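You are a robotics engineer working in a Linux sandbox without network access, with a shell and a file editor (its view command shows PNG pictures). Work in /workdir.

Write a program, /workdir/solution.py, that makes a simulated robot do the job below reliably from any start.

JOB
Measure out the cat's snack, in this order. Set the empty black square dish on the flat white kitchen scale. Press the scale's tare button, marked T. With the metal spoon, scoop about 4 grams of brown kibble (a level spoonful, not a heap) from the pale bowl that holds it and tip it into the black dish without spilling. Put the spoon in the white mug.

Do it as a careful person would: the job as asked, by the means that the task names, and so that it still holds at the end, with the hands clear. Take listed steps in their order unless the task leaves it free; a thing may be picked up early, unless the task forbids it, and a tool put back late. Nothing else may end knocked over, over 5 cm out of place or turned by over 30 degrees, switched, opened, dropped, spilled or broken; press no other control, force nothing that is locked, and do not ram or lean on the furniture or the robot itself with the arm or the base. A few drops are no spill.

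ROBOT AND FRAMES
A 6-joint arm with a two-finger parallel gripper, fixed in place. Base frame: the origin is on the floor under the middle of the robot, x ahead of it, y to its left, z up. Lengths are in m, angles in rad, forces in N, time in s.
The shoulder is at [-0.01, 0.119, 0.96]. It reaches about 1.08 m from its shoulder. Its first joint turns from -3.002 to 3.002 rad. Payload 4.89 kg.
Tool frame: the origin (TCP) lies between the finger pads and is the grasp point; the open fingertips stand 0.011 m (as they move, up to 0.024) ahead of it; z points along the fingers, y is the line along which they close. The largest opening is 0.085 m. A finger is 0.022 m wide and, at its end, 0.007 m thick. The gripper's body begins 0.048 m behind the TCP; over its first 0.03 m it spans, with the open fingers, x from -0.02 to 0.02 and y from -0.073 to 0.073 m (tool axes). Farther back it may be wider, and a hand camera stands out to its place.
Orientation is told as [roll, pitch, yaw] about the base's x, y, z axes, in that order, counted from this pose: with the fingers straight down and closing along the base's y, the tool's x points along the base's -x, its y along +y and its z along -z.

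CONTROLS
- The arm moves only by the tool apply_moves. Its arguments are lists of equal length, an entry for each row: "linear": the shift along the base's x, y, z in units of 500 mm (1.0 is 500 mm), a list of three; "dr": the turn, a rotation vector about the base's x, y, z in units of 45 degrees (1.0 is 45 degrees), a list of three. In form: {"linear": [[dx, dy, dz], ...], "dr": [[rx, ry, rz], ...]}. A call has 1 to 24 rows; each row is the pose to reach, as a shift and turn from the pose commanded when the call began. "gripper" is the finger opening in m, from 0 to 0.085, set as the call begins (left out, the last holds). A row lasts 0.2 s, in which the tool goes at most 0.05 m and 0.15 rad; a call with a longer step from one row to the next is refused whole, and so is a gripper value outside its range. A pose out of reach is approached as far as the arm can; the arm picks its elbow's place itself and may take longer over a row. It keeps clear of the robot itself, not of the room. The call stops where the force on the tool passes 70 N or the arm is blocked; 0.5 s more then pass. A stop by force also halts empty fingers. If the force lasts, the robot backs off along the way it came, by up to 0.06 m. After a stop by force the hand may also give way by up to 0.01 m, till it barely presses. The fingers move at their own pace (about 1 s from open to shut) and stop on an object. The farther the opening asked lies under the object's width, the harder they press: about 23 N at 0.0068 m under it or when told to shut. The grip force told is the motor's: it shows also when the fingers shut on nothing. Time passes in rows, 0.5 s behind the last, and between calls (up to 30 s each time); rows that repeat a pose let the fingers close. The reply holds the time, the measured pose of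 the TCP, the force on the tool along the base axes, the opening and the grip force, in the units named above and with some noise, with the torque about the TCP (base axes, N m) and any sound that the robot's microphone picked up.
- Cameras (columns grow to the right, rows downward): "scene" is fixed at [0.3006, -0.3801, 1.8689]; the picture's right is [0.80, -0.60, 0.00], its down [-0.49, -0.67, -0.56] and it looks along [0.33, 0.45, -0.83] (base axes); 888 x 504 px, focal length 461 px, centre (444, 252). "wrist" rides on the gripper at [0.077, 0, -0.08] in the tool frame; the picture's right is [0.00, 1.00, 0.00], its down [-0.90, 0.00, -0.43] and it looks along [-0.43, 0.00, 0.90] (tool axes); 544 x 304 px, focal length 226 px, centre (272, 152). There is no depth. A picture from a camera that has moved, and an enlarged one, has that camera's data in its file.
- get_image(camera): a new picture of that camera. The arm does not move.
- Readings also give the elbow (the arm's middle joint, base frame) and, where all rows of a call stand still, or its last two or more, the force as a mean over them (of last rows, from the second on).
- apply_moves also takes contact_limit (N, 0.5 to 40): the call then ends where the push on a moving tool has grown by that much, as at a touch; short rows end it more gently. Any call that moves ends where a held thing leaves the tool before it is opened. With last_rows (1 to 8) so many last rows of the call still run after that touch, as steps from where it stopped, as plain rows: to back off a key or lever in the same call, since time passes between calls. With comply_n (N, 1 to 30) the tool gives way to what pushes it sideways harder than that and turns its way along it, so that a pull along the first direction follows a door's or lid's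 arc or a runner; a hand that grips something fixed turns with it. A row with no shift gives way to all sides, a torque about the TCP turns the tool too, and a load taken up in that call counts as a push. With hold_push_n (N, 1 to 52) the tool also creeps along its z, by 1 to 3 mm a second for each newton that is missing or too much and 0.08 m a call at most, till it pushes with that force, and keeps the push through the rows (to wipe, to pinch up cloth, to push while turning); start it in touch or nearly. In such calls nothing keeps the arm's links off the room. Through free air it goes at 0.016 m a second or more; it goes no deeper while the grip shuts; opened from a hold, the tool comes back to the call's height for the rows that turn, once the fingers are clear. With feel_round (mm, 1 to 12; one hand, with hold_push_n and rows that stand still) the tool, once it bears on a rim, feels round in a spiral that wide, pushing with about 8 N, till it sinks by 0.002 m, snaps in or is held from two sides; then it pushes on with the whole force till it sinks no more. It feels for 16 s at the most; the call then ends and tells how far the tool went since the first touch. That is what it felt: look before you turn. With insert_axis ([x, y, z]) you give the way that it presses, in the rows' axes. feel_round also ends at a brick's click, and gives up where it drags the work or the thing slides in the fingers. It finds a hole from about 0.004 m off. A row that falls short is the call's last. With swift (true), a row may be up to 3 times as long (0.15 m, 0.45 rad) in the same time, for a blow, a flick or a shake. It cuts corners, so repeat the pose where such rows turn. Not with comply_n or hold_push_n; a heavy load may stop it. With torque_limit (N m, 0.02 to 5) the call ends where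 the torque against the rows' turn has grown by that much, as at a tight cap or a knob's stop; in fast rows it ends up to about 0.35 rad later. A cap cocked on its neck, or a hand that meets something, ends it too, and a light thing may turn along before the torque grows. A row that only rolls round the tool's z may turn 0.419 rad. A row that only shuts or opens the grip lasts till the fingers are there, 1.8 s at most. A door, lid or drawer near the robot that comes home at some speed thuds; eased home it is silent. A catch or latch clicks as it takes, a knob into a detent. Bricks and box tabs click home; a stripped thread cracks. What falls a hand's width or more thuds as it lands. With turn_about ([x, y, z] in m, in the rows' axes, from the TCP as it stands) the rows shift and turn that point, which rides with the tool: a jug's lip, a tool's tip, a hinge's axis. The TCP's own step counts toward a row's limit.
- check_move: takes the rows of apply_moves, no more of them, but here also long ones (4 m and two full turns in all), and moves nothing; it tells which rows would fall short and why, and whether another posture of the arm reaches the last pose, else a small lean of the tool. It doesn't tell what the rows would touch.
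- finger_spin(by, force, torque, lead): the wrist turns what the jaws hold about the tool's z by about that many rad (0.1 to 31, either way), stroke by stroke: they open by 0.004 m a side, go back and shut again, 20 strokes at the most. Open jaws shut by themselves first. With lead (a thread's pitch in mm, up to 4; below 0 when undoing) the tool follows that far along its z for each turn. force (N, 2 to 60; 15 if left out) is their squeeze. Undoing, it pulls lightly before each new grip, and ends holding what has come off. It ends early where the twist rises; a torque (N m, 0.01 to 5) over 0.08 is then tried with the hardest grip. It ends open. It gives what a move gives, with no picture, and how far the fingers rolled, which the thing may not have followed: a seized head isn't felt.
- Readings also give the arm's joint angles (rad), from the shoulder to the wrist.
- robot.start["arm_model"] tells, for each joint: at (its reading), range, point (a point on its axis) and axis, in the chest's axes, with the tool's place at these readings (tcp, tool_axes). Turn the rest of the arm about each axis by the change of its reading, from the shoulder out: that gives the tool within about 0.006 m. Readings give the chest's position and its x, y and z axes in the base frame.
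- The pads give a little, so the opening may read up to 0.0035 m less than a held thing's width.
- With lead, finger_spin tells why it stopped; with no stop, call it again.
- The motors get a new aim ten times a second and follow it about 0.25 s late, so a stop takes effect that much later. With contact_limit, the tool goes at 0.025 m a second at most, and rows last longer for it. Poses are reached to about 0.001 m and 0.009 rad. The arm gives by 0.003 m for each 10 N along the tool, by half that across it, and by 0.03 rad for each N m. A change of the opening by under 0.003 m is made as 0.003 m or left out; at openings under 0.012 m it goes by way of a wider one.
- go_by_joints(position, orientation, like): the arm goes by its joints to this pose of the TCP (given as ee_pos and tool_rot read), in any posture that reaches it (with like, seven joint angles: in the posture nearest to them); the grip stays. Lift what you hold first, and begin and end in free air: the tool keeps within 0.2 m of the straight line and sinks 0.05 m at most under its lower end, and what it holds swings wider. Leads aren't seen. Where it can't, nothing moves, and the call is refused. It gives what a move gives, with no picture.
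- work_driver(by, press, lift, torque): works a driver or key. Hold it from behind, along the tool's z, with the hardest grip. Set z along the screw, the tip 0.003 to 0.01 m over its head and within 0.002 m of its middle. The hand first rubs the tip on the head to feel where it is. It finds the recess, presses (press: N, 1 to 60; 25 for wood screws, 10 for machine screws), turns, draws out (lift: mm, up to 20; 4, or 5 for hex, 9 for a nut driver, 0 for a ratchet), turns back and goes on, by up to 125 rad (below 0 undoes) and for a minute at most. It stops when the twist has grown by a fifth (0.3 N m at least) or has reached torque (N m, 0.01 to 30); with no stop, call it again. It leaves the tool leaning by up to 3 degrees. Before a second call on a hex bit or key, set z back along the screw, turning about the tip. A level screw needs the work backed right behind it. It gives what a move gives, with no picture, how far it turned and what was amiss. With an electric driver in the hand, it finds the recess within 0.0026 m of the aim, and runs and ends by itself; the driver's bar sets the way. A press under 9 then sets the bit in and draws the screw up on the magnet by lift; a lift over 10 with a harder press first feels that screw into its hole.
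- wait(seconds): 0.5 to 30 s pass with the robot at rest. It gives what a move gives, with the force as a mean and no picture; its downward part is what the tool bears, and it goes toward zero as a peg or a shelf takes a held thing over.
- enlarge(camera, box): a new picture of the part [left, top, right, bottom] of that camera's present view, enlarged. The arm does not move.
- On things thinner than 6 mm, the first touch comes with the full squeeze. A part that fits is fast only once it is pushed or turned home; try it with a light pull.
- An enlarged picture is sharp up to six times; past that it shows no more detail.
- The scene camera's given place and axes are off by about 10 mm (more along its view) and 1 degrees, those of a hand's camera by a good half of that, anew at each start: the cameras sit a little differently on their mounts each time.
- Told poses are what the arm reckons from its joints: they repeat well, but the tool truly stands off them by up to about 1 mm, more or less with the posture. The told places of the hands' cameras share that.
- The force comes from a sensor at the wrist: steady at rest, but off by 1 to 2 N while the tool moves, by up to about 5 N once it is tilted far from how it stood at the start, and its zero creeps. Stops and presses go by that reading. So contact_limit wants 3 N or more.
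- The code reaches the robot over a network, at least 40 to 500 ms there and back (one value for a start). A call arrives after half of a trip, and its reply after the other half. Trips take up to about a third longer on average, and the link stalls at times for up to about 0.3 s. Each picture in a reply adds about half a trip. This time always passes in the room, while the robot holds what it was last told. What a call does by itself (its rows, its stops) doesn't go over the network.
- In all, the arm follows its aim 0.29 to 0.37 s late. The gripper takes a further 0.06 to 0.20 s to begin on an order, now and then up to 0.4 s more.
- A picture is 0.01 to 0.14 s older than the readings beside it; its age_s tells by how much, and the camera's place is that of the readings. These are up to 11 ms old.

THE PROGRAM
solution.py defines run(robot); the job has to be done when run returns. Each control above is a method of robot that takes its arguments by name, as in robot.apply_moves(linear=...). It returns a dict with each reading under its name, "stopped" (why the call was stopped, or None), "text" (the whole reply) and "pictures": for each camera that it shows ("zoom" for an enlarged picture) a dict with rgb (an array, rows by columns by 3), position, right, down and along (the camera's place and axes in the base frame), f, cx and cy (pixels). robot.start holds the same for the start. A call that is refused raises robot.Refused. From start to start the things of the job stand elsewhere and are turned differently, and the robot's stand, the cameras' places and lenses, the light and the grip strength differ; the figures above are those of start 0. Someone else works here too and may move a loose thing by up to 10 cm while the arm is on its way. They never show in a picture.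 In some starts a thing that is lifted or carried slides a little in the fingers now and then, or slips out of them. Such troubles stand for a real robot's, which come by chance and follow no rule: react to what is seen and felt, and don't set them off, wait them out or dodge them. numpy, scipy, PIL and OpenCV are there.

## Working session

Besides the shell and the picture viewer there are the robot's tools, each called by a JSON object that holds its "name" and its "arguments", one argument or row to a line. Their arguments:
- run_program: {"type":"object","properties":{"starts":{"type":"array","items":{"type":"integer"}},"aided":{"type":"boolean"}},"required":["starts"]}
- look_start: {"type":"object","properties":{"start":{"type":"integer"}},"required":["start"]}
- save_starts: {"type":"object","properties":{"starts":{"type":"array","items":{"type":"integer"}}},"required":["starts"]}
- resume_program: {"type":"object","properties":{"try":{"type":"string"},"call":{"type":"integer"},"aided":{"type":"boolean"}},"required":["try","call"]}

Start 0 reads:
t: 0.0
ee_pos: [0.3692, 0.3394, 1.2563]
tool_rot: [0.002, 0.0, -0.002]
contact_force: [0.0, 0.0, 0.0]
wrist_torque: [0.0, 0.0, 0.0]
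opening: 0.0852
grip_force: 0.1
joint angles: [0.536, -0.086, 0.0, 1.36, 1.276, 1.569, 0.536]
elbow: [0.0252, -0.0119, 1.3831]
chest position: [0.0, 0.0001, 0.9598]
chest axes: [[1.0, -0.0002, 0.0], [0.0002, 1.0, 0.0], [0.0, 0.0, 1.0]]
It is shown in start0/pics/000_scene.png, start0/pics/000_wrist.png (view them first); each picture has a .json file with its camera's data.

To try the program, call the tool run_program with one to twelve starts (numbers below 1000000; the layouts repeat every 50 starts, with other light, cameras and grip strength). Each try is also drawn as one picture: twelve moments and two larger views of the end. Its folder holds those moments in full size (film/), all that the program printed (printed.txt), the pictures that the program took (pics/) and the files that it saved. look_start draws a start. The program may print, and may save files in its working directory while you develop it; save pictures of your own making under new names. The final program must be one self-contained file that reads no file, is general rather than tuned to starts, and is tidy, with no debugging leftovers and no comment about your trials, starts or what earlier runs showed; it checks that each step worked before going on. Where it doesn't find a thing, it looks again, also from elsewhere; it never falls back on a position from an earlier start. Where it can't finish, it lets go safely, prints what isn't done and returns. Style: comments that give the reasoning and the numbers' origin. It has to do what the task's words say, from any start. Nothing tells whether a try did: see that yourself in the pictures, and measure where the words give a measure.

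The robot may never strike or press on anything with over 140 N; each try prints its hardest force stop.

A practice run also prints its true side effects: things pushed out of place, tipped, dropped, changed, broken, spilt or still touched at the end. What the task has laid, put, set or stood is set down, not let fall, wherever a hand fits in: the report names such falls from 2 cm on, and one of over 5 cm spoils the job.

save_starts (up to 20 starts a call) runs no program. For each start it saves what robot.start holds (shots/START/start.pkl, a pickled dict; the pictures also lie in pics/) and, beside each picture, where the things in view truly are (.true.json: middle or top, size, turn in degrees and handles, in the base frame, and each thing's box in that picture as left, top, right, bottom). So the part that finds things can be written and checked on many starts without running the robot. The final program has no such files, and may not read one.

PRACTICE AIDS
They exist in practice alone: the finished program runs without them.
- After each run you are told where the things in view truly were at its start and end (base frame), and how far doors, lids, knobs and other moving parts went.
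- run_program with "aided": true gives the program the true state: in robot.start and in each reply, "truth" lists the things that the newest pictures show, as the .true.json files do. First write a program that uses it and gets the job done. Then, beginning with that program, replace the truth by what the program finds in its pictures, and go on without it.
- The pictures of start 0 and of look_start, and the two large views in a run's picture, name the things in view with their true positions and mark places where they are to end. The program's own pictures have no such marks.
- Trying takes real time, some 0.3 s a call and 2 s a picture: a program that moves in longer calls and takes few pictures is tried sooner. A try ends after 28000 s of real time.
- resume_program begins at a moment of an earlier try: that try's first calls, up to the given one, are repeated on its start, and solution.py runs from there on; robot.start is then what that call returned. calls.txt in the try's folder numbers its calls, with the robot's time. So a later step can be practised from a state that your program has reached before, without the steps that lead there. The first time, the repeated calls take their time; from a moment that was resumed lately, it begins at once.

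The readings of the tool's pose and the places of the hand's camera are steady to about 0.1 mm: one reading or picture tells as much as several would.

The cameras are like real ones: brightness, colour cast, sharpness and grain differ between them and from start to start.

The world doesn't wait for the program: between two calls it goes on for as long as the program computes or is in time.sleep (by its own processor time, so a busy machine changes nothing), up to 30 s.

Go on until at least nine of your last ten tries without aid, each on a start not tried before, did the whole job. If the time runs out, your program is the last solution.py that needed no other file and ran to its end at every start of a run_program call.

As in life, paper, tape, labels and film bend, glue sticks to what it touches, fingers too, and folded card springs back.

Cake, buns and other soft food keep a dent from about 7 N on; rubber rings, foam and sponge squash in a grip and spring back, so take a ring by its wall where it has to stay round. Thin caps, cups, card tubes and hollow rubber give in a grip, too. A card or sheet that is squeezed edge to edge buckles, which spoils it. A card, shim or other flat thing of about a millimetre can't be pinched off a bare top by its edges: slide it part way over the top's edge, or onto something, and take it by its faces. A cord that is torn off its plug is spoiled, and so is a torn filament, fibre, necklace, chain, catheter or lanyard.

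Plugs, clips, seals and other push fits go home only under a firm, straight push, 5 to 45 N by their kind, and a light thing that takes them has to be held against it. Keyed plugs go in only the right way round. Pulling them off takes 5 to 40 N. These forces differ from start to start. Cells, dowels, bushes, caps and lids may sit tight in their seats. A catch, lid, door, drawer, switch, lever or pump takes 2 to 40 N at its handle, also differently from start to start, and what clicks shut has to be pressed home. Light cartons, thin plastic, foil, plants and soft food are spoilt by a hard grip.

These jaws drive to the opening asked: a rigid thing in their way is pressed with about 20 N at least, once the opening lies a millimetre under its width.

```bash
cd /workdir && ls -laR . | head -50 && cat start0/pics/*.json; nproc; free -g; python3 -c "import cv2, scipy, numpy; print(cv2.__version__, scipy.__version__, numpy.__version__)"; pip list 2>/dev/null
```

```text
.:
total 16
drwxr-xr-x  4 agent agent 4096 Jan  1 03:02 .
drwxr-xr-x 22 root  root  4096 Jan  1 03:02 ..
drwxr-xr-x  2 agent agent 4096 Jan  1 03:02 pics
drwxr-xr-x  3 agent agent 4096 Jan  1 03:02 start0

./pics:
total 8
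drwxr-xr-x 2 agent agent 4096 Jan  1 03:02 .
drwxr-xr-x 4 agent agent 4096 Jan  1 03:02 ..

./start0:
total 12
drwxr-xr-x 3 agent agent 4096 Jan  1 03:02 .
drwxr-xr-x 4 agent agent 4096 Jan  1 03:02 ..
drwxr-xr-x 2 agent agent 4096 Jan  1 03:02 pics

./start0/pics:
total 944
drwxr-xr-x 2 agent agent   4096 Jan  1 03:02 .
drwxr-xr-x 3 agent agent   4096 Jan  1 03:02 ..
-rw-r--r-- 1 agent agent    197 Jan  1  1970 000_scene.json
-rw-r--r-- 1 agent agent 749306 Jan  1  1970 000_scene.png
-rw-r--r-- 1 agent agent    192 Jan  1  1970 000_wrist.json
-rw-r--r-- 1 agent agent 199332 Jan  1  1970 000_wrist.png
{"position": [0.3006, -0.3801, 1.8689], "right": [0.803, -0.596, 0.0], "down": [-0.4942, -0.6659, -0.5589], "along": [0.3331, 0.4488, -0.8292], "f": 461.2, "cx": 444.0, "cy": 252.0, "age_s": 0.086}{"position": [0.2927, 0.3395, 1.3361], "right": [0.0009, 1.0, 0.0016], "down": [0.9024, -0.0015, 0.431], "along": [0.431, 0.001, -0.9024], "f": 226.5, "cx": 272.0, "cy": 152.0, "age_s": 0.033}2
               total        used        free      shared  buff/cache   available
Mem:               3           0           3           0           0           3
Swap:              0           0           0
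4.12.0 1.16.1 2.3.5
```

View /workdir/start0/pics/000_scene.png

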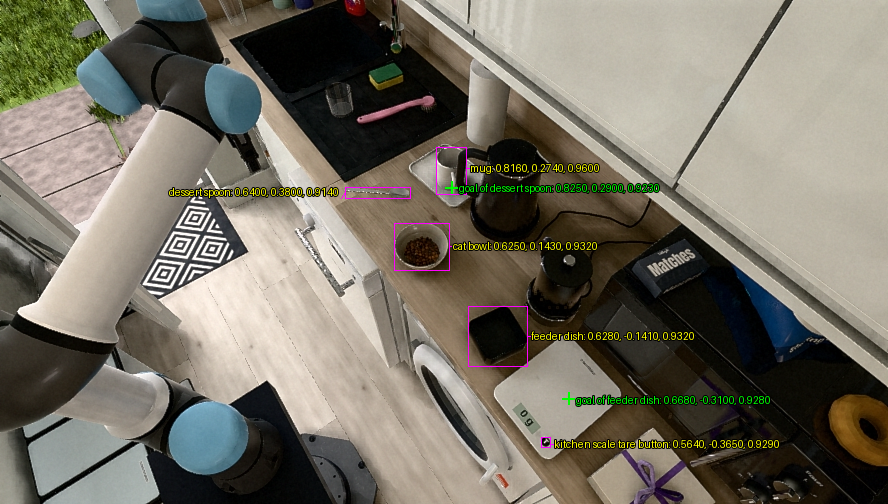

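View /workdir/start0/pics/000_wrist.png

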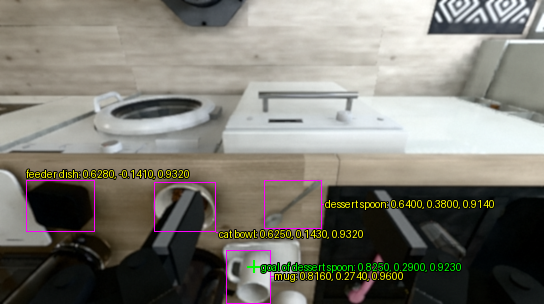

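{"name": "save_starts", "arguments": {
  "starts": [0,1,2,3,4,5,6,7,8,9,10,11,12,13,14,15,16,17,18,19]
}}

```text
shots/0: start.pkl, pics/000_scene.true.json, pics/000_wrist.true.json
shots/1: start.pkl, pics/000_scene.true.json, pics/000_wrist.true.json
shots/2: start.pkl, pics/000_scene.true.json, pics/000_wrist.true.json
shots/3: start.pkl, pics/000_scene.true.json, pics/000_wrist.true.json
shots/4: start.pkl, pics/000_scene.true.json, pics/000_wrist.true.json
shots/5: start.pkl, pics/000_scene.true.json, pics/000_wrist.true.json
shots/6: start.pkl, pics/000_scene.true.json, pics/000_wrist.true.json
shots/7: start.pkl, pics/000_scene.true.json, pics/000_wrist.true.json
shots/8: start.pkl, pics/000_scene.true.json, pics/000_wrist.true.json
shots/9: start.pkl, pics/000_scene.true.json, pics/000_wrist.true.json
shots/10: start.pkl, pics/000_scene.true.json, pics/000_wrist.true.json
shots/11: start.pkl, pics/000_scene.true.json, pics/000_wrist.true.json
shots/12: start.pkl, pics/000_scene.true.json, pics/000_wrist.true.json
shots/13: start.pkl, pics/000_scene.true.json, pics/000_wrist.true.json
shots/14: start.pkl, pics/000_scene.true.json, pics/000_wrist.true.json
shots/15: start.pkl, pics/000_scene.true.json, pics/000_wrist.true.json
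shots/16: start.pkl, pics/000_scene.true.json, pics/000_wrist.true.json
shots/17: start.pkl, pics/000_scene.true.json, pics/000_wrist.true.json
shots/18: start.pkl, pics/000_scene.true.json, pics/000_wrist.true.json
shots/19: start.pkl, pics/000_scene.true.json, pics/000_wrist.true.json
```

```bash
cd /workdir && ls shots shots/0 shots/0/pics && cat shots/0/pics/000_scene.true.json && echo && cat shots/0/pics/000_wrist.true.json && python3 -c "
import pickle
d=pickle.load(open('shots/0/start.pkl','rb'))
for k,v in d.items():
    if k=='pictures':
        for c,p in v.items(): print(c,{a:(b.shape if a=='rgb' else b) for a,b in p.items()})
    else: print(k,':',v)
"
```

```text
shots:
0
1
10
11
12
13
14
15
16
17
18
19
2
3
4
5
6
7
8
9

shots/0:
pics
start.pkl

shots/0/pics:
000_scene.json
000_scene.png
000_scene.true.json
000_wrist.json
000_wrist.png
000_wrist.true.json
{"time_s": 0.0, "things": [{"name": "feeder dish", "centre": [0.628, -0.141, 0.932], "size": [0.1, 0.102, 0.044], "yaw": 79.0, "tilt": 0, "foot_top_z": [0.91, 0.954], "box": [468, 306, 527, 366]}, {"name": "kitchen scale pan", "top": [0.668, -0.31, 0.928], "size": [0.146, 0.14], "yaw": -90.0}, {"name": "kitchen scale tare button", "centre": [0.564, -0.365, 0.929], "handles": [[0.564, -0.365, 0.931]], "moves": "slides", "axis": [0.0, 0.0, -1.0], "now": -0.0, "shut_open": [0.0, 0.002], "box": [541, 437, 550, 447]}, {"name": "dessert spoon", "centre": [0.64, 0.38, 0.914], "size": [0.034, 0.179, 0.008], "yaw": -133.0, "tilt": 0, "foot_top_z": [0.91, 0.918], "box": [345, 187, 410, 198]}, {"name": "cat bowl", "centre": [0.625, 0.143, 0.932], "size": [0.132, 0.129, 0.043], "yaw": -2.0, "tilt": 0, "foot_top_z": [0.91, 0.953], "box": [394, 223, 449, 270]}, {"name": "mug", "centre": [0.816, 0.274, 0.96], "size": [0.117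, 0.078, 0.092], "yaw": -120.0, "tilt": 0, "foot_top_z": [0.914, 1.006], "handles": [[0.79, 0.229, 0.966]], "box": [436, 147, 466, 194]}]}
{"time_s": 0.0, "things": [{"name": "feeder dish", "centre": [0.628, -0.141, 0.932], "size": [0.1, 0.102, 0.044], "yaw": 79.0, "tilt": 0, "foot_top_z": [0.91, 0.954], "box": [26, 180, 94, 231]}, {"name": "kitchen scale pan", "top": [0.668, -0.31, 0.928], "size": [0.146, 0.14], "yaw": -90.0}, {"name": "kitchen scale tare button", "centre": [0.564, -0.365, 0.929], "handles": [[0.564, -0.365, 0.931]], "moves": "slides", "axis": [0.0, 0.0, -1.0], "now": -0.0, "shut_open": [0.0, 0.002]}, {"name": "dessert spoon", "centre": [0.64, 0.38, 0.914], "size": [0.034, 0.179, 0.008], "yaw": -133.0, "tilt": 0, "foot_top_z": [0.91, 0.918], "box": [264, 180, 321, 228]}, {"name": "cat bowl", "centre": [0.625, 0.143, 0.932], "size": [0.132, 0.129, 0.043], "yaw": -2.0, "tilt": 0, "foot_top_z": [0.91, 0.953], "box": [154, 182, 215, 231]}, {"name": "mug", "centre": [0.816, 0.274, 0.96], "size": [0.117, 0.078, 0.092], "yaw": -120.0, "tilt": 0, "foot_top_z": [0.914, 1.006], "handles": [[0.79, 0.229, 0.966]], "box": [226, 250, 270, 303]}]}stopped : None
text : t: 0.0
ee_pos: [0.3692, 0.3394, 1.2563]
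tool_rot: [0.002, 0.0, -0.002]
contact_force: [0.0, 0.0, 0.0]
wrist_torque: [0.0, 0.0, 0.0]
opening: 0.0852
grip_force: 0.1
joint angles: [0.536, -0.086, 0.0, 1.36, 1.276, 1.569, 0.536]
elbow: [0.0252, -0.0119, 1.3831]
chest position: [0.0, 0.0001, 0.9598]
chest axes: [[1.0, -0.0002, 0.0], [0.0002, 1.0, 0.0], [0.0, 0.0, 1.0]]
t : 0.0
ee_pos : [0.3692, 0.3394, 1.2563]
tool_rot : [0.002, 0.0, -0.002]
contact_force : [0.0, 0.0, 0.0]
wrist_torque : [0.0, 0.0, 0.0]
opening : 0.0852
grip_force : 0.1
joint angles : [0.536, -0.086, 0.0, 1.36, 1.276, 1.569, 0.536]
elbow : [0.0252, -0.0119, 1.3831]
chest position : [0.0, 0.0001, 0.9598]
chest axes : [[1.0, -0.0002, 0.0], [0.0002, 1.0, 0.0], [0.0, 0.0, 1.0]]
scene {'position': array([ 0.3006, -0.3801,  1.8689]), 'right': array([ 0.803, -0.596,  0.   ]), 'down': array([-0.4942, -0.6659, -0.5589]), 'along': array([ 0.3331,  0.4488, -0.8292]), 'f': 461.2, 'cx': 444.0, 'cy': 252.0, 'age_s': 0.086, 'rgb': (504, 888, 3)}
wrist {'position': array([0.2927, 0.3395, 1.3361]), 'right': array([9.0e-04, 1.0e+00, 1.6e-03]), 'down': array([ 0.9024, -0.0015,  0.431 ]), 'along': array([ 0.431 ,  0.001 , -0.9024]), 'f': 226.5, 'cx': 272.0, 'cy': 152.0, 'age_s': 0.033, 'rgb': (304, 544, 3)}
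arm_model : {'at': [0.53512, -0.08482, 0.0, 1.35891, 1.27496, 1.5694, 0.53634], 'range': [[-2.96706, 2.96706], [-1.65806, 1.95477], [0.0, 0.0], [0.03491, 2.86234], [-1.15192, 4.76475], [-2.96706, 2.96706], [-3.05433, 3.05433]], 'point': [[0.06, 0.0, 0.0], [-0.0104, 0.1187, 0.0], [-0.0104, 0.1187, 0.0], [0.0255, -0.0123, 0.4235], [0.3479, 0.1788, 0.5381], [0.2832, 0.2881, 0.5381], [0.3692, 0.3392, 0.4381]], 'axis': [[0.0, 0.0, 1.0], [-0.5099, 0.8602, 0.0], [0.0, 0.0, 0.0], [-0.5099, 0.8602, 0.0], [0.5099, -0.8602, 0.0], [-0.8602, -0.5099, -0.0009], [0.0, 0.0017, -1.0]], 'slides': [False, False, False, False, False, False, False], 'tcp': [0.3692, 0.3395, 0.2961], 'tool_axes': [[-1.0, 0.0013, 0.0], [0.0013, 1.0, 0.0017], [0.0, 0.0017, -1.0]]}
```

{"name": "save_starts", "arguments": {
  "starts": [20,21,22,23,24,25,26,27,28,29]
}}

```text
shots/20: start.pkl, pics/000_scene.true.json, pics/000_wrist.true.json
shots/21: start.pkl, pics/000_scene.true.json, pics/000_wrist.true.json
shots/22: start.pkl, pics/000_scene.true.json, pics/000_wrist.true.json
shots/23: start.pkl, pics/000_scene.true.json, pics/000_wrist.true.json
shots/24: start.pkl, pics/000_scene.true.json, pics/000_wrist.true.json
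shots/25: start.pkl, pics/000_scene.true.json, pics/000_wrist.true.json
shots/26: start.pkl, pics/000_scene.true.json, pics/000_wrist.true.json
shots/27: start.pkl, pics/000_scene.true.json, pics/000_wrist.true.json
shots/28: start.pkl, pics/000_scene.true.json, pics/000_wrist.true.json
shots/29: start.pkl, pics/000_scene.true.json, pics/000_wrist.true.json
```

```bash
cd /workdir && mkdir -p dev view && cat > dev/summ.py <<'E'
import json,pickle,numpy as np
for s in range(30):
    t=json.load(open(f'shots/{s}/pics/000_scene.true.json'))['things']
    d=pickle.load(open(f'shots/{s}/start.pkl','rb'))
    o=f'{s:2d} '
    for x in t:
        c=x.get('centre',x.get('top'))
        o+=f"{x['name'].split()[-1]}:{c[0]:.3f},{c[1]:.3f},{c[2]:.3f} y{x.get('yaw',0):.0f} | "
    print(o)
    print('    ',[x.get('size') for x in t], d['ee_pos'],d['chest position'],d['pictures']['scene']['position'],d['pictures']['scene']['f'],d['pictures']['wrist']['f'])
E
python3 dev/summ.py; python3 - <<'E'
from PIL import Image
for k in range(2):
    W=Image.new('RGB',(888*2,504*3))
    for i in range(6):
        W.paste(Image.open(f'/workdir/shots/{1+k*6+i}/pics/000_scene.png'),((i%2)*888,(i//2)*504))
    W.save(f'/workdir/view/m{k}.png')
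E
```

```text
 0 dish:0.628,-0.141,0.932 y79 | pan:0.668,-0.310,0.928 y-90 | button:0.564,-0.365,0.929 y0 | spoon:0.640,0.380,0.914 y-133 | bowl:0.625,0.143,0.932 y-2 | mug:0.816,0.274,0.960 y-120 | 
     [[0.1, 0.102, 0.044], [0.146, 0.14], None, [0.034, 0.179, 0.008], [0.132, 0.129, 0.043], [0.117, 0.078, 0.092]] [0.3692, 0.3394, 1.2563] [0.0, 0.0001, 0.9598] [ 0.3006 -0.3801  1.8689] 461.2 226.5
 1 dish:0.524,-0.095,0.932 y81 | pan:0.618,-0.310,0.928 y-90 | button:0.514,-0.365,0.929 y0 | spoon:0.529,0.370,0.914 y33 | bowl:0.593,0.082,0.932 y-85 | mug:0.766,0.274,0.960 y-120 | lid:0.818,0.118,1.125 y0 | lid:0.735,-0.150,1.098 y-110 | kettle:0.802,0.141,1.024 y125 | jug:0.743,-0.128,1.022 y-110 | button:0.677,-0.129,0.941 y0 | base:0.820,0.115,0.921 y125 | frother:0.735,-0.150,0.939 y-110 | 
     [[0.1, 0.102, 0.044], [0.146, 0.14], None, [0.034, 0.179, 0.008], [0.132, 0.129, 0.043], [0.117, 0.078, 0.092], None, [0.102, 0.102, 0.026], [0.219, 0.156, 0.196], [0.147, 0.1, 0.125], None, [0.179, 0.179, 0.023], [0.122, 0.122, 0.058]] [0.5056, 0.1083, 1.2203] [-0.0001, -0.0002, 0.9598] [0.6321 0.6355 1.816 ] 511.7 226.5
 2 dish:0.596,-0.134,0.932 y93 | pan:0.668,-0.310,0.928 y-90 | button:0.564,-0.365,0.929 y0 | spoon:0.659,0.316,0.914 y-143 | bowl:0.620,0.020,0.932 y2 | mug:0.816,0.274,0.960 y-120 | scale:0.650,-0.310,0.919 y-90 | door:0.798,-0.409,1.046 y0 | box:0.660,-0.540,0.942 y-94 | lid:0.785,-0.150,1.098 y-110 | box:0.870,-0.290,1.184 y-10 | 
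     [[0.1, 0.102, 0.044], [0.146, 0.14], None, [0.034, 0.179, 0.008], [0.132, 0.129, 0.043], [0.117, 0.078, 0.092], [0.17, 0.22, 0.018], None, [0.15, 0.16, 0.063], [0.102, 0.102, 0.026], [0.11, 0.065, 0.028]] [0.4306, -0.3578, 1.2206] [0.0002, 0.0001, 0.9601] [0.5729 0.8697 2.0149] 689.7 226.5
 3 dish:0.564,-0.173,0.932 y-32 | pan:0.618,-0.360,0.928 y-90 | button:0.514,-0.415,0.929 y0 | spoon:0.567,0.205,0.914 y126 | bowl:0.526,0.029,0.932 y-101 | mug:0.766,0.224,0.960 y-120 | lid:0.735,-0.200,1.098 y-110 | jug:0.743,-0.178,1.022 y-110 | button:0.677,-0.179,0.941 y0 | scale:0.600,-0.360,0.919 y-90 | box:0.820,-0.340,1.184 y-10 | frother:0.735,-0.200,0.939 y-110 | door:0.748,-0.459,1.046 y0 | lid:0.818,0.068,1.125 y0 | 
     [[0.1, 0.102, 0.044], [0.146, 0.14], None, [0.034, 0.179, 0.008], [0.132, 0.129, 0.043], [0.117, 0.078, 0.092], [0.102, 0.102, 0.026], [0.147, 0.1, 0.125], None, [0.17, 0.22, 0.018], [0.11, 0.065, 0.028], [0.122, 0.122, 0.058], None, None] [0.4959, -0.2063, 1.2206] [0.0001, 0.0001, 0.96] [0.06   0.7899 1.8366] 692.4 226.5
 4 dish:0.592,-0.066,0.932 y-162 | pan:0.668,-0.310,0.928 y-90 | button:0.564,-0.365,0.929 y0 | spoon:0.603,0.329,0.914 y1 | bowl:0.620,0.122,0.932 y19 | mug:0.816,0.274,0.960 y-120 | lid:0.785,-0.150,1.098 y-110 | jug:0.793,-0.128,1.022 y-110 | button:0.727,-0.129,0.941 y0 | scale:0.650,-0.310,0.919 y-90 | frother:0.785,-0.150,0.939 y-110 | 
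     [[0.1, 0.102, 0.044], [0.146, 0.14], None, [0.034, 0.179, 0.008], [0.132, 0.129, 0.043], [0.117, 0.078, 0.092], [0.102, 0.102, 0.026], [0.147, 0.1, 0.125], None, [0.17, 0.22, 0.018], [0.122, 0.122, 0.058]] [0.4632, -0.1031, 1.244] [0.0, 0.0, 0.96] [0.3501 0.4966 1.8413] 506.2 226.5
 5 dish:0.583,-0.023,0.932 y99 | pan:0.618,-0.260,0.928 y-90 | button:0.514,-0.315,0.929 y0 | spoon:0.510,0.403,0.914 y-179 | bowl:0.556,0.148,0.932 y130 | mug:0.766,0.324,0.960 y-120 | 
     [[0.1, 0.102, 0.044], [0.146, 0.14], None, [0.034, 0.179, 0.008], [0.132, 0.129, 0.043], [0.117, 0.078, 0.092]] [0.3502, 0.2925, 1.2791] [0.0001, 0.0, 0.9602] [0.6294 0.6287 1.8519] 503.9 226.5
 6 dish:0.586,-0.148,0.932 y92 | pan:0.668,-0.310,0.928 y-90 | button:0.564,-0.365,0.929 y0 | spoon:0.687,0.199,0.914 y2 | bowl:0.578,0.032,0.932 y-1 | mug:0.816,0.274,0.960 y-120 | 
     [[0.1, 0.102, 0.044], [0.146, 0.14], None, [0.034, 0.179, 0.008], [0.132, 0.129, 0.043], [0.117, 0.078, 0.092]] [0.2552, -0.2922, 1.2923] [-0.0, 0.0, 0.9601] [0.4144 0.7384 1.5659] 663.3 226.5
 7 dish:0.592,-0.136,0.932 y134 | pan:0.668,-0.310,0.928 y-90 | button:0.564,-0.365,0.929 y0 | spoon:0.671,0.391,0.914 y-37 | bowl:0.608,0.035,0.932 y-72 | mug:0.816,0.274,0.960 y-120 | 
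     [[0.1, 0.102, 0.044], [0.146, 0.14], None, [0.034, 0.179, 0.008], [0.132, 0.129, 0.043], [0.117, 0.078, 0.092]] [0.3076, -0.2367, 1.3056] [-0.0, 0.0001, 0.9601] [0.4281 0.7533 1.7011] 505.1 226.5
 8 dish:0.667,-0.086,0.932 y-134 | pan:0.718,-0.260,0.928 y-90 | button:0.614,-0.315,0.929 y0 | spoon:0.669,0.375,0.914 y-20 | bowl:0.645,0.107,0.932 y40 | mug:0.866,0.324,0.960 y-120 | 
     [[0.1, 0.102, 0.044], [0.146, 0.14], None, [0.034, 0.179, 0.008], [0.132, 0.129, 0.043], [0.117, 0.078, 0.092]] [0.4515, 0.0969, 1.2374] [-0.0001, 0.0001, 0.96] [ 0.3466 -0.5823  1.6595] 470.0 226.5
 9 dish:0.558,-0.140,0.932 y-92 | pan:0.618,-0.310,0.928 y-90 | button:0.514,-0.365,0.929 y0 | spoon:0.510,0.424,0.914 y-179 | bowl:0.532,0.057,0.932 y96 | mug:0.766,0.274,0.960 y-120 | 
     [[0.1, 0.102, 0.044], [0.146, 0.14], None, [0.034, 0.179, 0.008], [0.132, 0.129, 0.043], [0.117, 0.078, 0.092]] [0.3474, 0.1731, 1.3239] [0.0002, -0.0001, 0.96] [0.377  0.8746 1.585 ] 508.0 226.5
10 dish:0.652,-0.087,0.932 y-49 | pan:0.718,-0.260,0.928 y-90 | button:0.614,-0.315,0.929 y0 | spoon:0.663,0.385,0.914 y74 | bowl:0.637,0.160,0.932 y-11 | mug:0.866,0.324,0.960 y-120 | 
     [[0.1, 0.102, 0.044], [0.146, 0.14], None, [0.034, 0.179, 0.008], [0.132, 0.129, 0.043], [0.117, 0.078, 0.092]] [0.3862, -0.0373, 1.3178] [0.0001, 0.0001, 0.96] [0.6761 0.6562 1.762 ] 508.1 226.5
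11 dish:0.592,-0.072,0.932 y-140 | pan:0.668,-0.310,0.928 y-90 | button:0.564,-0.365,0.929 y0 | spoon:0.631,0.405,0.914 y59 | bowl:0.592,0.092,0.932 y-170 | mug:0.816,0.274,0.960 y-120 | lid:0.868,0.118,1.125 y0 | lid:0.785,-0.150,1.098 y-110 | jug:0.793,-0.128,1.022 y-110 | button:0.727,-0.129,0.941 y0 | kettle:0.852,0.141,1.024 y125 | 
     [[0.1, 0.102, 0.044], [0.146, 0.14], None, [0.034, 0.179, 0.008], [0.132, 0.129, 0.043], [0.117, 0.078, 0.092], None, [0.102, 0.102, 0.026], [0.147, 0.1, 0.125], None, [0.219, 0.156, 0.196]] [0.509, 0.0758, 1.2167] [0.0001, 0.0001, 0.9601] [0.128  0.6918 1.5618] 577.8 226.5
12 dish:0.641,-0.086,0.932 y-2 | pan:0.668,-0.310,0.928 y-90 | button:0.564,-0.365,0.929 y0 | spoon:0.621,0.365,0.914 y109 | bowl:0.589,0.083,0.932 y-152 | mug:0.816,0.274,0.960 y-120 | lid:0.868,0.118,1.125 y0 | lid:0.785,-0.150,1.098 y-110 | 
     [[0.1, 0.102, 0.044], [0.146, 0.14], None, [0.034, 0.179, 0.008], [0.132, 0.129, 0.043], [0.117, 0.078, 0.092], None, [0.102, 0.102, 0.026]] [0.4543, 0.1066, 1.2293] [-0.0, -0.0, 0.96] [ 0.2203 -0.6665  1.5608] 500.7 226.5
13 dish:0.556,-0.092,0.932 y-63 | pan:0.618,-0.310,0.928 y-90 | button:0.514,-0.365,0.929 y0 | spoon:0.548,0.338,0.914 y-4 | bowl:0.556,0.103,0.932 y77 | mug:0.766,0.274,0.960 y-120 | lid:0.735,-0.150,1.098 y-110 | jug:0.743,-0.128,1.022 y-110 | button:0.677,-0.129,0.941 y0 | lid:0.818,0.118,1.125 y0 | frother:0.735,-0.150,0.939 y-110 | scale:0.600,-0.310,0.919 y-90 | box:0.820,-0.290,1.184 y-10 | 
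     [[0.1, 0.102, 0.044], [0.146, 0.14], None, [0.034, 0.179, 0.008], [0.132, 0.129, 0.043], [0.117, 0.078, 0.092], [0.102, 0.102, 0.026], [0.147, 0.1, 0.125], None, None, [0.122, 0.122, 0.058], [0.17, 0.22, 0.018], [0.11, 0.065, 0.028]] [0.4454, -0.0512, 1.2506] [-0.0, 0.0001, 0.9599] [0.3608 0.9568 1.9341] 692.4 226.5
14 dish:0.667,-0.089,0.932 y115 | pan:0.718,-0.260,0.928 y-90 | button:0.614,-0.315,0.929 y0 | spoon:0.689,0.291,0.914 y122 | bowl:0.670,0.120,0.932 y-90 | mug:0.866,0.324,0.960 y-120 | 
     [[0.1, 0.102, 0.044], [0.146, 0.14], None, [0.034, 0.179, 0.008], [0.132, 0.129, 0.043], [0.117, 0.078, 0.092]] [0.3676, 0.124, 1.3189] [0.0001, 0.0, 0.9601] [0.5303 0.5664 1.8038] 546.1 226.5
15 dish:0.595,-0.091,0.932 y14 | pan:0.668,-0.260,0.928 y-90 | button:0.564,-0.315,0.929 y0 | spoon:0.665,0.394,0.914 y38 | bowl:0.607,0.067,0.932 y-178 | mug:0.816,0.324,0.960 y-120 | scale:0.650,-0.260,0.919 y-90 | lid:0.785,-0.100,1.098 y-110 | 
     [[0.1, 0.102, 0.044], [0.146, 0.14], None, [0.034, 0.179, 0.008], [0.132, 0.129, 0.043], [0.117, 0.078, 0.092], [0.17, 0.22, 0.018], [0.102, 0.102, 0.026]] [0.4133, -0.2306, 1.2685] [-0.0001, 0.0, 0.96] [0.2103 0.5184 1.7966] 598.3 226.5
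16 dish:0.612,-0.144,0.932 y100 | pan:0.668,-0.310,0.928 y-90 | button:0.564,-0.365,0.929 y0 | spoon:0.577,0.384,0.914 y-35 | bowl:0.629,0.040,0.932 y-96 | mug:0.816,0.274,0.960 y-120 | 
     [[0.1, 0.102, 0.044], [0.146, 0.14], None, [0.034, 0.179, 0.008], [0.132, 0.129, 0.043], [0.117, 0.078, 0.092]] [0.4109, 0.1769, 1.2709] [-0.0001, -0.0002, 0.96] [ 0.1741 -0.6355  1.573 ] 506.3 226.5
17 dish:0.530,0.013,0.932 y74 | pan:0.618,-0.310,0.928 y-90 | button:0.514,-0.365,0.929 y0 | spoon:0.581,0.406,0.914 y-60 | bowl:0.570,0.207,0.932 y-152 | mug:0.766,0.274,0.960 y-120 | 
     [[0.1, 0.102, 0.044], [0.146, 0.14], None, [0.034, 0.179, 0.008], [0.132, 0.129, 0.043], [0.117, 0.078, 0.092]] [0.3322, 0.3377, 1.2465] [0.0002, 0.0003, 0.96] [ 0.1798 -0.5018  1.7681] 481.1 226.5
18 dish:0.577,-0.032,0.932 y-22 | pan:0.668,-0.260,0.928 y-90 | button:0.564,-0.315,0.929 y0 | spoon:0.630,0.270,0.914 y-90 | bowl:0.576,0.166,0.932 y-7 | mug:0.816,0.324,0.960 y-120 | 
     [[0.1, 0.102, 0.044], [0.146, 0.14], None, [0.034, 0.179, 0.008], [0.132, 0.129, 0.043], [0.117, 0.078, 0.092]] [0.321, 0.3227, 1.2378] [0.0001, -0.0, 0.9597] [ 0.1235 -0.8998  1.7579] 692.4 226.5
19 dish:0.515,-0.108,0.932 y174 | pan:0.618,-0.310,0.928 y-90 | button:0.514,-0.365,0.929 y0 | spoon:0.585,0.266,0.914 y80 | bowl:0.564,0.116,0.932 y-153 | mug:0.766,0.274,0.960 y-120 | lid:0.818,0.118,1.125 y0 | 
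     [[0.1, 0.102, 0.044], [0.146, 0.14], None, [0.034, 0.179, 0.008], [0.132, 0.129, 0.043], [0.117, 0.078, 0.092], None] [0.4321, 0.1963, 1.238] [0.0001, 0.0, 0.9599] [0.1175 0.6138 1.5464] 647.2 226.5
20 dish:0.618,-0.137,0.932 y-103 | pan:0.668,-0.310,0.928 y-90 | button:0.564,-0.365,0.929 y0 | spoon:0.633,0.349,0.914 y-157 | bowl:0.598,0.086,0.932 y-132 | mug:0.816,0.274,0.960 y-120 | lid:0.785,-0.150,1.098 y-110 | jug:0.793,-0.128,1.022 y-110 | button:0.727,-0.129,0.941 y0 | lid:0.868,0.118,1.125 y0 | frother:0.785,-0.150,0.939 y-110 | 
     [[0.1, 0.102, 0.044], [0.146, 0.14], None, [0.034, 0.179, 0.008], [0.132, 0.129, 0.043], [0.117, 0.078, 0.092], [0.102, 0.102, 0.026], [0.147, 0.1, 0.125], None, None, [0.122, 0.122, 0.058]] [0.5003, -0.0399, 1.2587] [-0.0, -0.0001, 0.9598] [0.2823 0.8639 2.0033] 692.4 226.5
21 dish:0.531,-0.085,0.932 y-93 | pan:0.618,-0.310,0.928 y-90 | button:0.514,-0.365,0.929 y0 | spoon:0.554,0.235,0.914 y97 | bowl:0.566,0.094,0.932 y-130 | mug:0.766,0.274,0.960 y-120 | scale:0.600,-0.310,0.919 y-90 | lid:0.735,-0.150,1.098 y-110 | door:0.748,-0.409,1.046 y0 | box:0.820,-0.290,1.184 y-10 | jug:0.743,-0.128,1.022 y-110 | button:0.677,-0.129,0.941 y0 | box:0.610,-0.540,0.942 y-94 | 
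     [[0.1, 0.102, 0.044], [0.146, 0.14], None, [0.034, 0.179, 0.008], [0.132, 0.129, 0.043], [0.117, 0.078, 0.092], [0.17, 0.22, 0.018], [0.102, 0.102, 0.026], None, [0.11, 0.065, 0.028], [0.147, 0.1, 0.125], None, [0.15, 0.16, 0.063]] [0.4232, -0.2999, 1.2413] [0.0, -0.0002, 0.9601] [0.4238 0.7143 1.5724] 610.8 226.5
22 dish:0.672,-0.054,0.932 y-93 | pan:0.718,-0.260,0.928 y-90 | button:0.614,-0.315,0.929 y0 | spoon:0.720,0.303,0.914 y-24 | bowl:0.678,0.094,0.932 y0 | mug:0.866,0.324,0.960 y-120 | 
     [[0.1, 0.102, 0.044], [0.146, 0.14], None, [0.034, 0.179, 0.008], [0.132, 0.129, 0.043], [0.117, 0.078, 0.092]] [0.4318, 0.1577, 1.2579] [-0.0001, 0.0, 0.9599] [0.4877 0.4967 1.8272] 552.9 226.5
23 dish:0.603,-0.042,0.932 y-31 | pan:0.668,-0.260,0.928 y-90 | button:0.564,-0.315,0.929 y0 | spoon:0.621,0.382,0.914 y168 | bowl:0.611,0.124,0.932 y85 | mug:0.816,0.324,0.960 y-120 | lid:0.785,-0.100,1.098 y-110 | scale:0.650,-0.260,0.919 y-90 | jug:0.793,-0.078,1.022 y-110 | button:0.727,-0.079,0.941 y0 | box:0.870,-0.240,1.184 y-10 | 
     [[0.1, 0.102, 0.044], [0.146, 0.14], None, [0.034, 0.179, 0.008], [0.132, 0.129, 0.043], [0.117, 0.078, 0.092], [0.102, 0.102, 0.026], [0.17, 0.22, 0.018], [0.147, 0.1, 0.125], None, [0.11, 0.065, 0.028]] [0.4497, -0.1518, 1.2442] [-0.0002, 0.0003, 0.9598] [0.3388 0.7188 1.6844] 527.7 226.5
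24 dish:0.580,-0.057,0.932 y-16 | pan:0.668,-0.260,0.928 y-90 | button:0.564,-0.315,0.929 y0 | spoon:0.599,0.278,0.914 y-126 | bowl:0.620,0.120,0.932 y-90 | mug:0.816,0.324,0.960 y-120 | 
     [[0.1, 0.102, 0.044], [0.146, 0.14], None, [0.034, 0.179, 0.008], [0.132, 0.129, 0.043], [0.117, 0.078, 0.092]] [0.3359, 0.1941, 1.2997] [-0.0001, -0.0001, 0.9599] [0.6596 0.5722 1.8031] 515.9 226.5
25 dish:0.529,-0.095,0.932 y-63 | pan:0.618,-0.260,0.928 y-90 | button:0.514,-0.315,0.929 y0 | spoon:0.618,0.417,0.914 y-168 | bowl:0.565,0.162,0.932 y129 | mug:0.766,0.324,0.960 y-120 | lid:0.735,-0.100,1.098 y-110 | lid:0.818,0.168,1.125 y0 | jug:0.743,-0.078,1.022 y-110 | button:0.677,-0.079,0.941 y0 | kettle:0.802,0.191,1.024 y125 | 
     [[0.1, 0.102, 0.044], [0.146, 0.14], None, [0.034, 0.179, 0.008], [0.132, 0.129, 0.043], [0.117, 0.078, 0.092], [0.102, 0.102, 0.026], None, [0.147, 0.1, 0.125], None, [0.219, 0.156, 0.196]] [0.4649, 0.0927, 1.2536] [-0.0001, -0.0001, 0.9599] [0.5435 1.1724 1.7826] 692.4 226.5
26 dish:0.552,-0.081,0.932 y-42 | pan:0.618,-0.310,0.928 y-90 | button:0.514,-0.365,0.929 y0 | spoon:0.638,0.323,0.914 y-164 | bowl:0.555,0.119,0.932 y-39 | mug:0.766,0.274,0.960 y-120 | scale:0.600,-0.310,0.919 y-90 | door:0.748,-0.409,1.046 y0 | box:0.820,-0.290,1.184 y-10 | lid:0.735,-0.150,1.098 y-110 | box:0.610,-0.540,0.942 y-94 | dial:0.720,-0.639,1.097 y0 | jug:0.743,-0.128,1.022 y-110 | 
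     [[0.1, 0.102, 0.044], [0.146, 0.14], None, [0.034, 0.179, 0.008], [0.132, 0.129, 0.043], [0.117, 0.078, 0.092], [0.17, 0.22, 0.018], None, [0.11, 0.065, 0.028], [0.102, 0.102, 0.026], [0.15, 0.16, 0.063], None, [0.147, 0.1, 0.125]] [0.4349, -0.3538, 1.2611] [-0.0, 0.0001, 0.9599] [0.2715 0.5033 1.8171] 575.2 226.5
27 dish:0.604,-0.078,0.932 y71 | pan:0.668,-0.310,0.928 y-90 | button:0.564,-0.365,0.929 y0 | spoon:0.598,0.384,0.914 y-163 | bowl:0.582,0.106,0.932 y-84 | mug:0.816,0.274,0.960 y-120 | lid:0.785,-0.150,1.098 y-110 | lid:0.868,0.118,1.125 y0 | 
     [[0.1, 0.102, 0.044], [0.146, 0.14], None, [0.034, 0.179, 0.008], [0.132, 0.129, 0.043], [0.117, 0.078, 0.092], [0.102, 0.102, 0.026], None] [0.457, 0.0705, 1.2557] [-0.0002, 0.0, 0.96] [0.407  0.6816 1.7678] 484.9 226.5
28 dish:0.616,-0.048,0.932 y-72 | pan:0.668,-0.260,0.928 y-90 | button:0.564,-0.315,0.929 y0 | spoon:0.633,0.368,0.914 y22 | bowl:0.589,0.139,0.932 y89 | mug:0.816,0.324,0.960 y-120 | 
     [[0.1, 0.102, 0.044], [0.146, 0.14], None, [0.034, 0.179, 0.008], [0.132, 0.129, 0.043], [0.117, 0.078, 0.092]] [0.3688, -0.246, 1.3177] [-0.0001, -0.0001, 0.96] [0.2249 0.6276 1.7035] 572.3 226.5
29 dish:0.585,-0.030,0.932 y166 | pan:0.668,-0.260,0.928 y-90 | button:0.564,-0.315,0.929 y0 | spoon:0.598,0.397,0.914 y-135 | bowl:0.594,0.133,0.932 y153 | mug:0.816,0.324,0.960 y-120 | 
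     [[0.1, 0.102, 0.044], [0.146, 0.14], None, [0.034, 0.179, 0.008], [0.132, 0.129, 0.043], [0.117, 0.078, 0.092]] [0.3821, 0.2808, 1.2248] [-0.0002, 0.0001, 0.96] [ 0.4701 -0.5438  1.772 ] 449.7 226.5
```

View /workdir/view/m0.png

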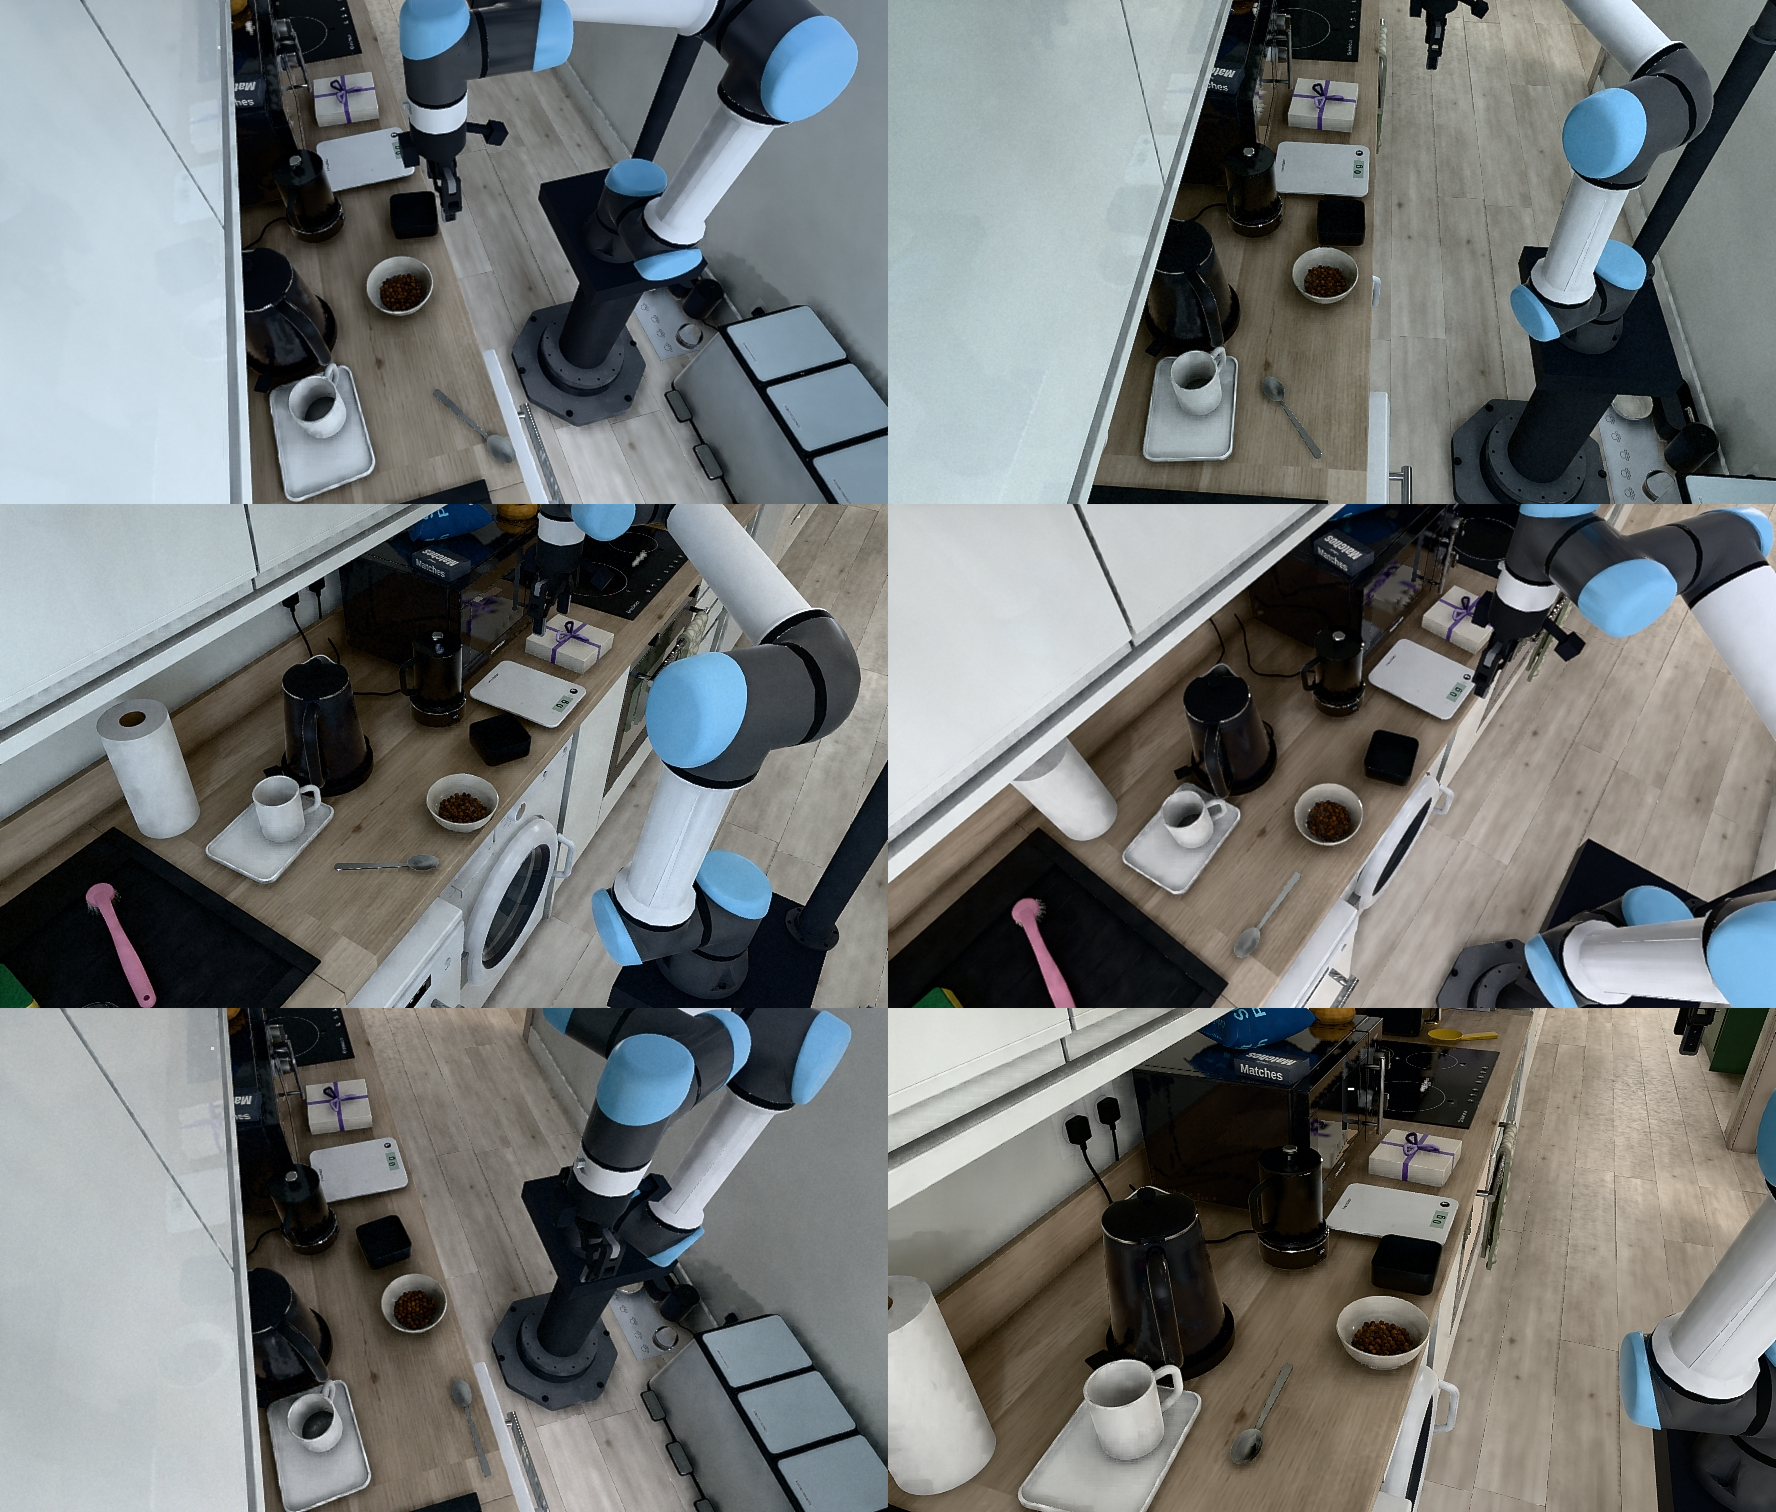

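```bash
cd /workdir && cat > dev/geo.py <<'E'
import pickle,numpy as np
def cam(s,c='scene'): return pickle.load(open(f'/workdir/shots/{s}/start.pkl','rb'))['pictures'][c]
def ray(p,u,v):
    d=p['along']+p['right']*(u-p['cx'])/p['f']+p['down']*(v-p['cy'])/p['f']; return d/np.linalg.norm(d)
def onz(p,u,v,z):
    d=ray(p,u,v); return p['position']+d*(z-p['position'][2])/d[2]
if __name__=='__main__':
    # cabinet's lower door edge, a line along y: each view gives a line in x-z
    L=[]
    for s,u,v,dx in [(0,680,187,0),(2,205,440,0),(4,190,110,0),(6,178,30,0),(3,258,70,0.05),(1,225,250,0.05)]:
        p=cam(s);d=ray(p,u,v);o=p['position']+[dx,0,0]
        print(s,[ (z,round(float(o[0]+d[0]*(z-o[2])/d[2]),3)) for z in (1.3,1.35,1.4,1.45)])
        n=np.array([d[2],-d[0]]);n/=np.linalg.norm(n);L.append([*n,n@o[[0,2]]])
    L=np.array(L);print(np.linalg.lstsq(L[:,:2],L[:,2],rcond=None))
    p=cam(2);print('front',onz(p,484,100,.91),onz(p,482,470,.91),'sink',onz(p,430,500,.91),onz(p,205,487,.91))
    p=cam(4);print('front',onz(p,420,430,.91),'sink',onz(p,340,405,.91),onz(p,150,330,.91),'roll',onz(p,200,310,.91))
E
python3 dev/geo.py; python3 - <<'E'
from PIL import Image
im=Image.open('/workdir/shots/1/pics/000_scene.png').crop((370,0,620,240)).resize((750,720),Image.LANCZOS)
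im2=Image.open('/workdir/shots/4/pics/000_scene.png').crop((540,0,790,240)).resize((750,720),Image.LANCZOS)
W=Image.new('RGB',(1500,720));W.paste(im,(0,0));W.paste(im2,(750,0));W.save('/workdir/view/a.png')
E
```

```text
0 [(1.3, 0.917), (1.35, 0.863), (1.4, 0.809), (1.45, 0.755)]
2 [(1.3, 0.857), (1.35, 0.837), (1.4, 0.817), (1.45, 0.797)]
4 [(1.3, 1.013), (1.35, 0.952), (1.4, 0.891), (1.45, 0.829)]
6 [(1.3, 1.052), (1.35, 0.932), (1.4, 0.812), (1.45, 0.692)]
3 [(1.3, 0.972), (1.35, 0.892), (1.4, 0.811), (1.45, 0.731)]
1 [(1.3, 0.85), (1.35, 0.834), (1.4, 0.817), (1.45, 0.801)]
(array([0.81792712, 1.40877601]), array([0.00194593]), np.int32(2), array([2.33027973, 0.75484858]))
front [ 0.56722061 -0.55926732  0.91      ] [0.54082933 0.41451617 0.91      ] sink [0.62246312 0.46973954 0.91      ] [0.98873258 0.47332725 0.91      ]
front [0.50700402 0.34420891 0.91      ] sink [0.65344309 0.39135009 0.91      ] [1.06113082 0.49262711 0.91      ] roll [1.01356934 0.40670479 0.91      ]
```

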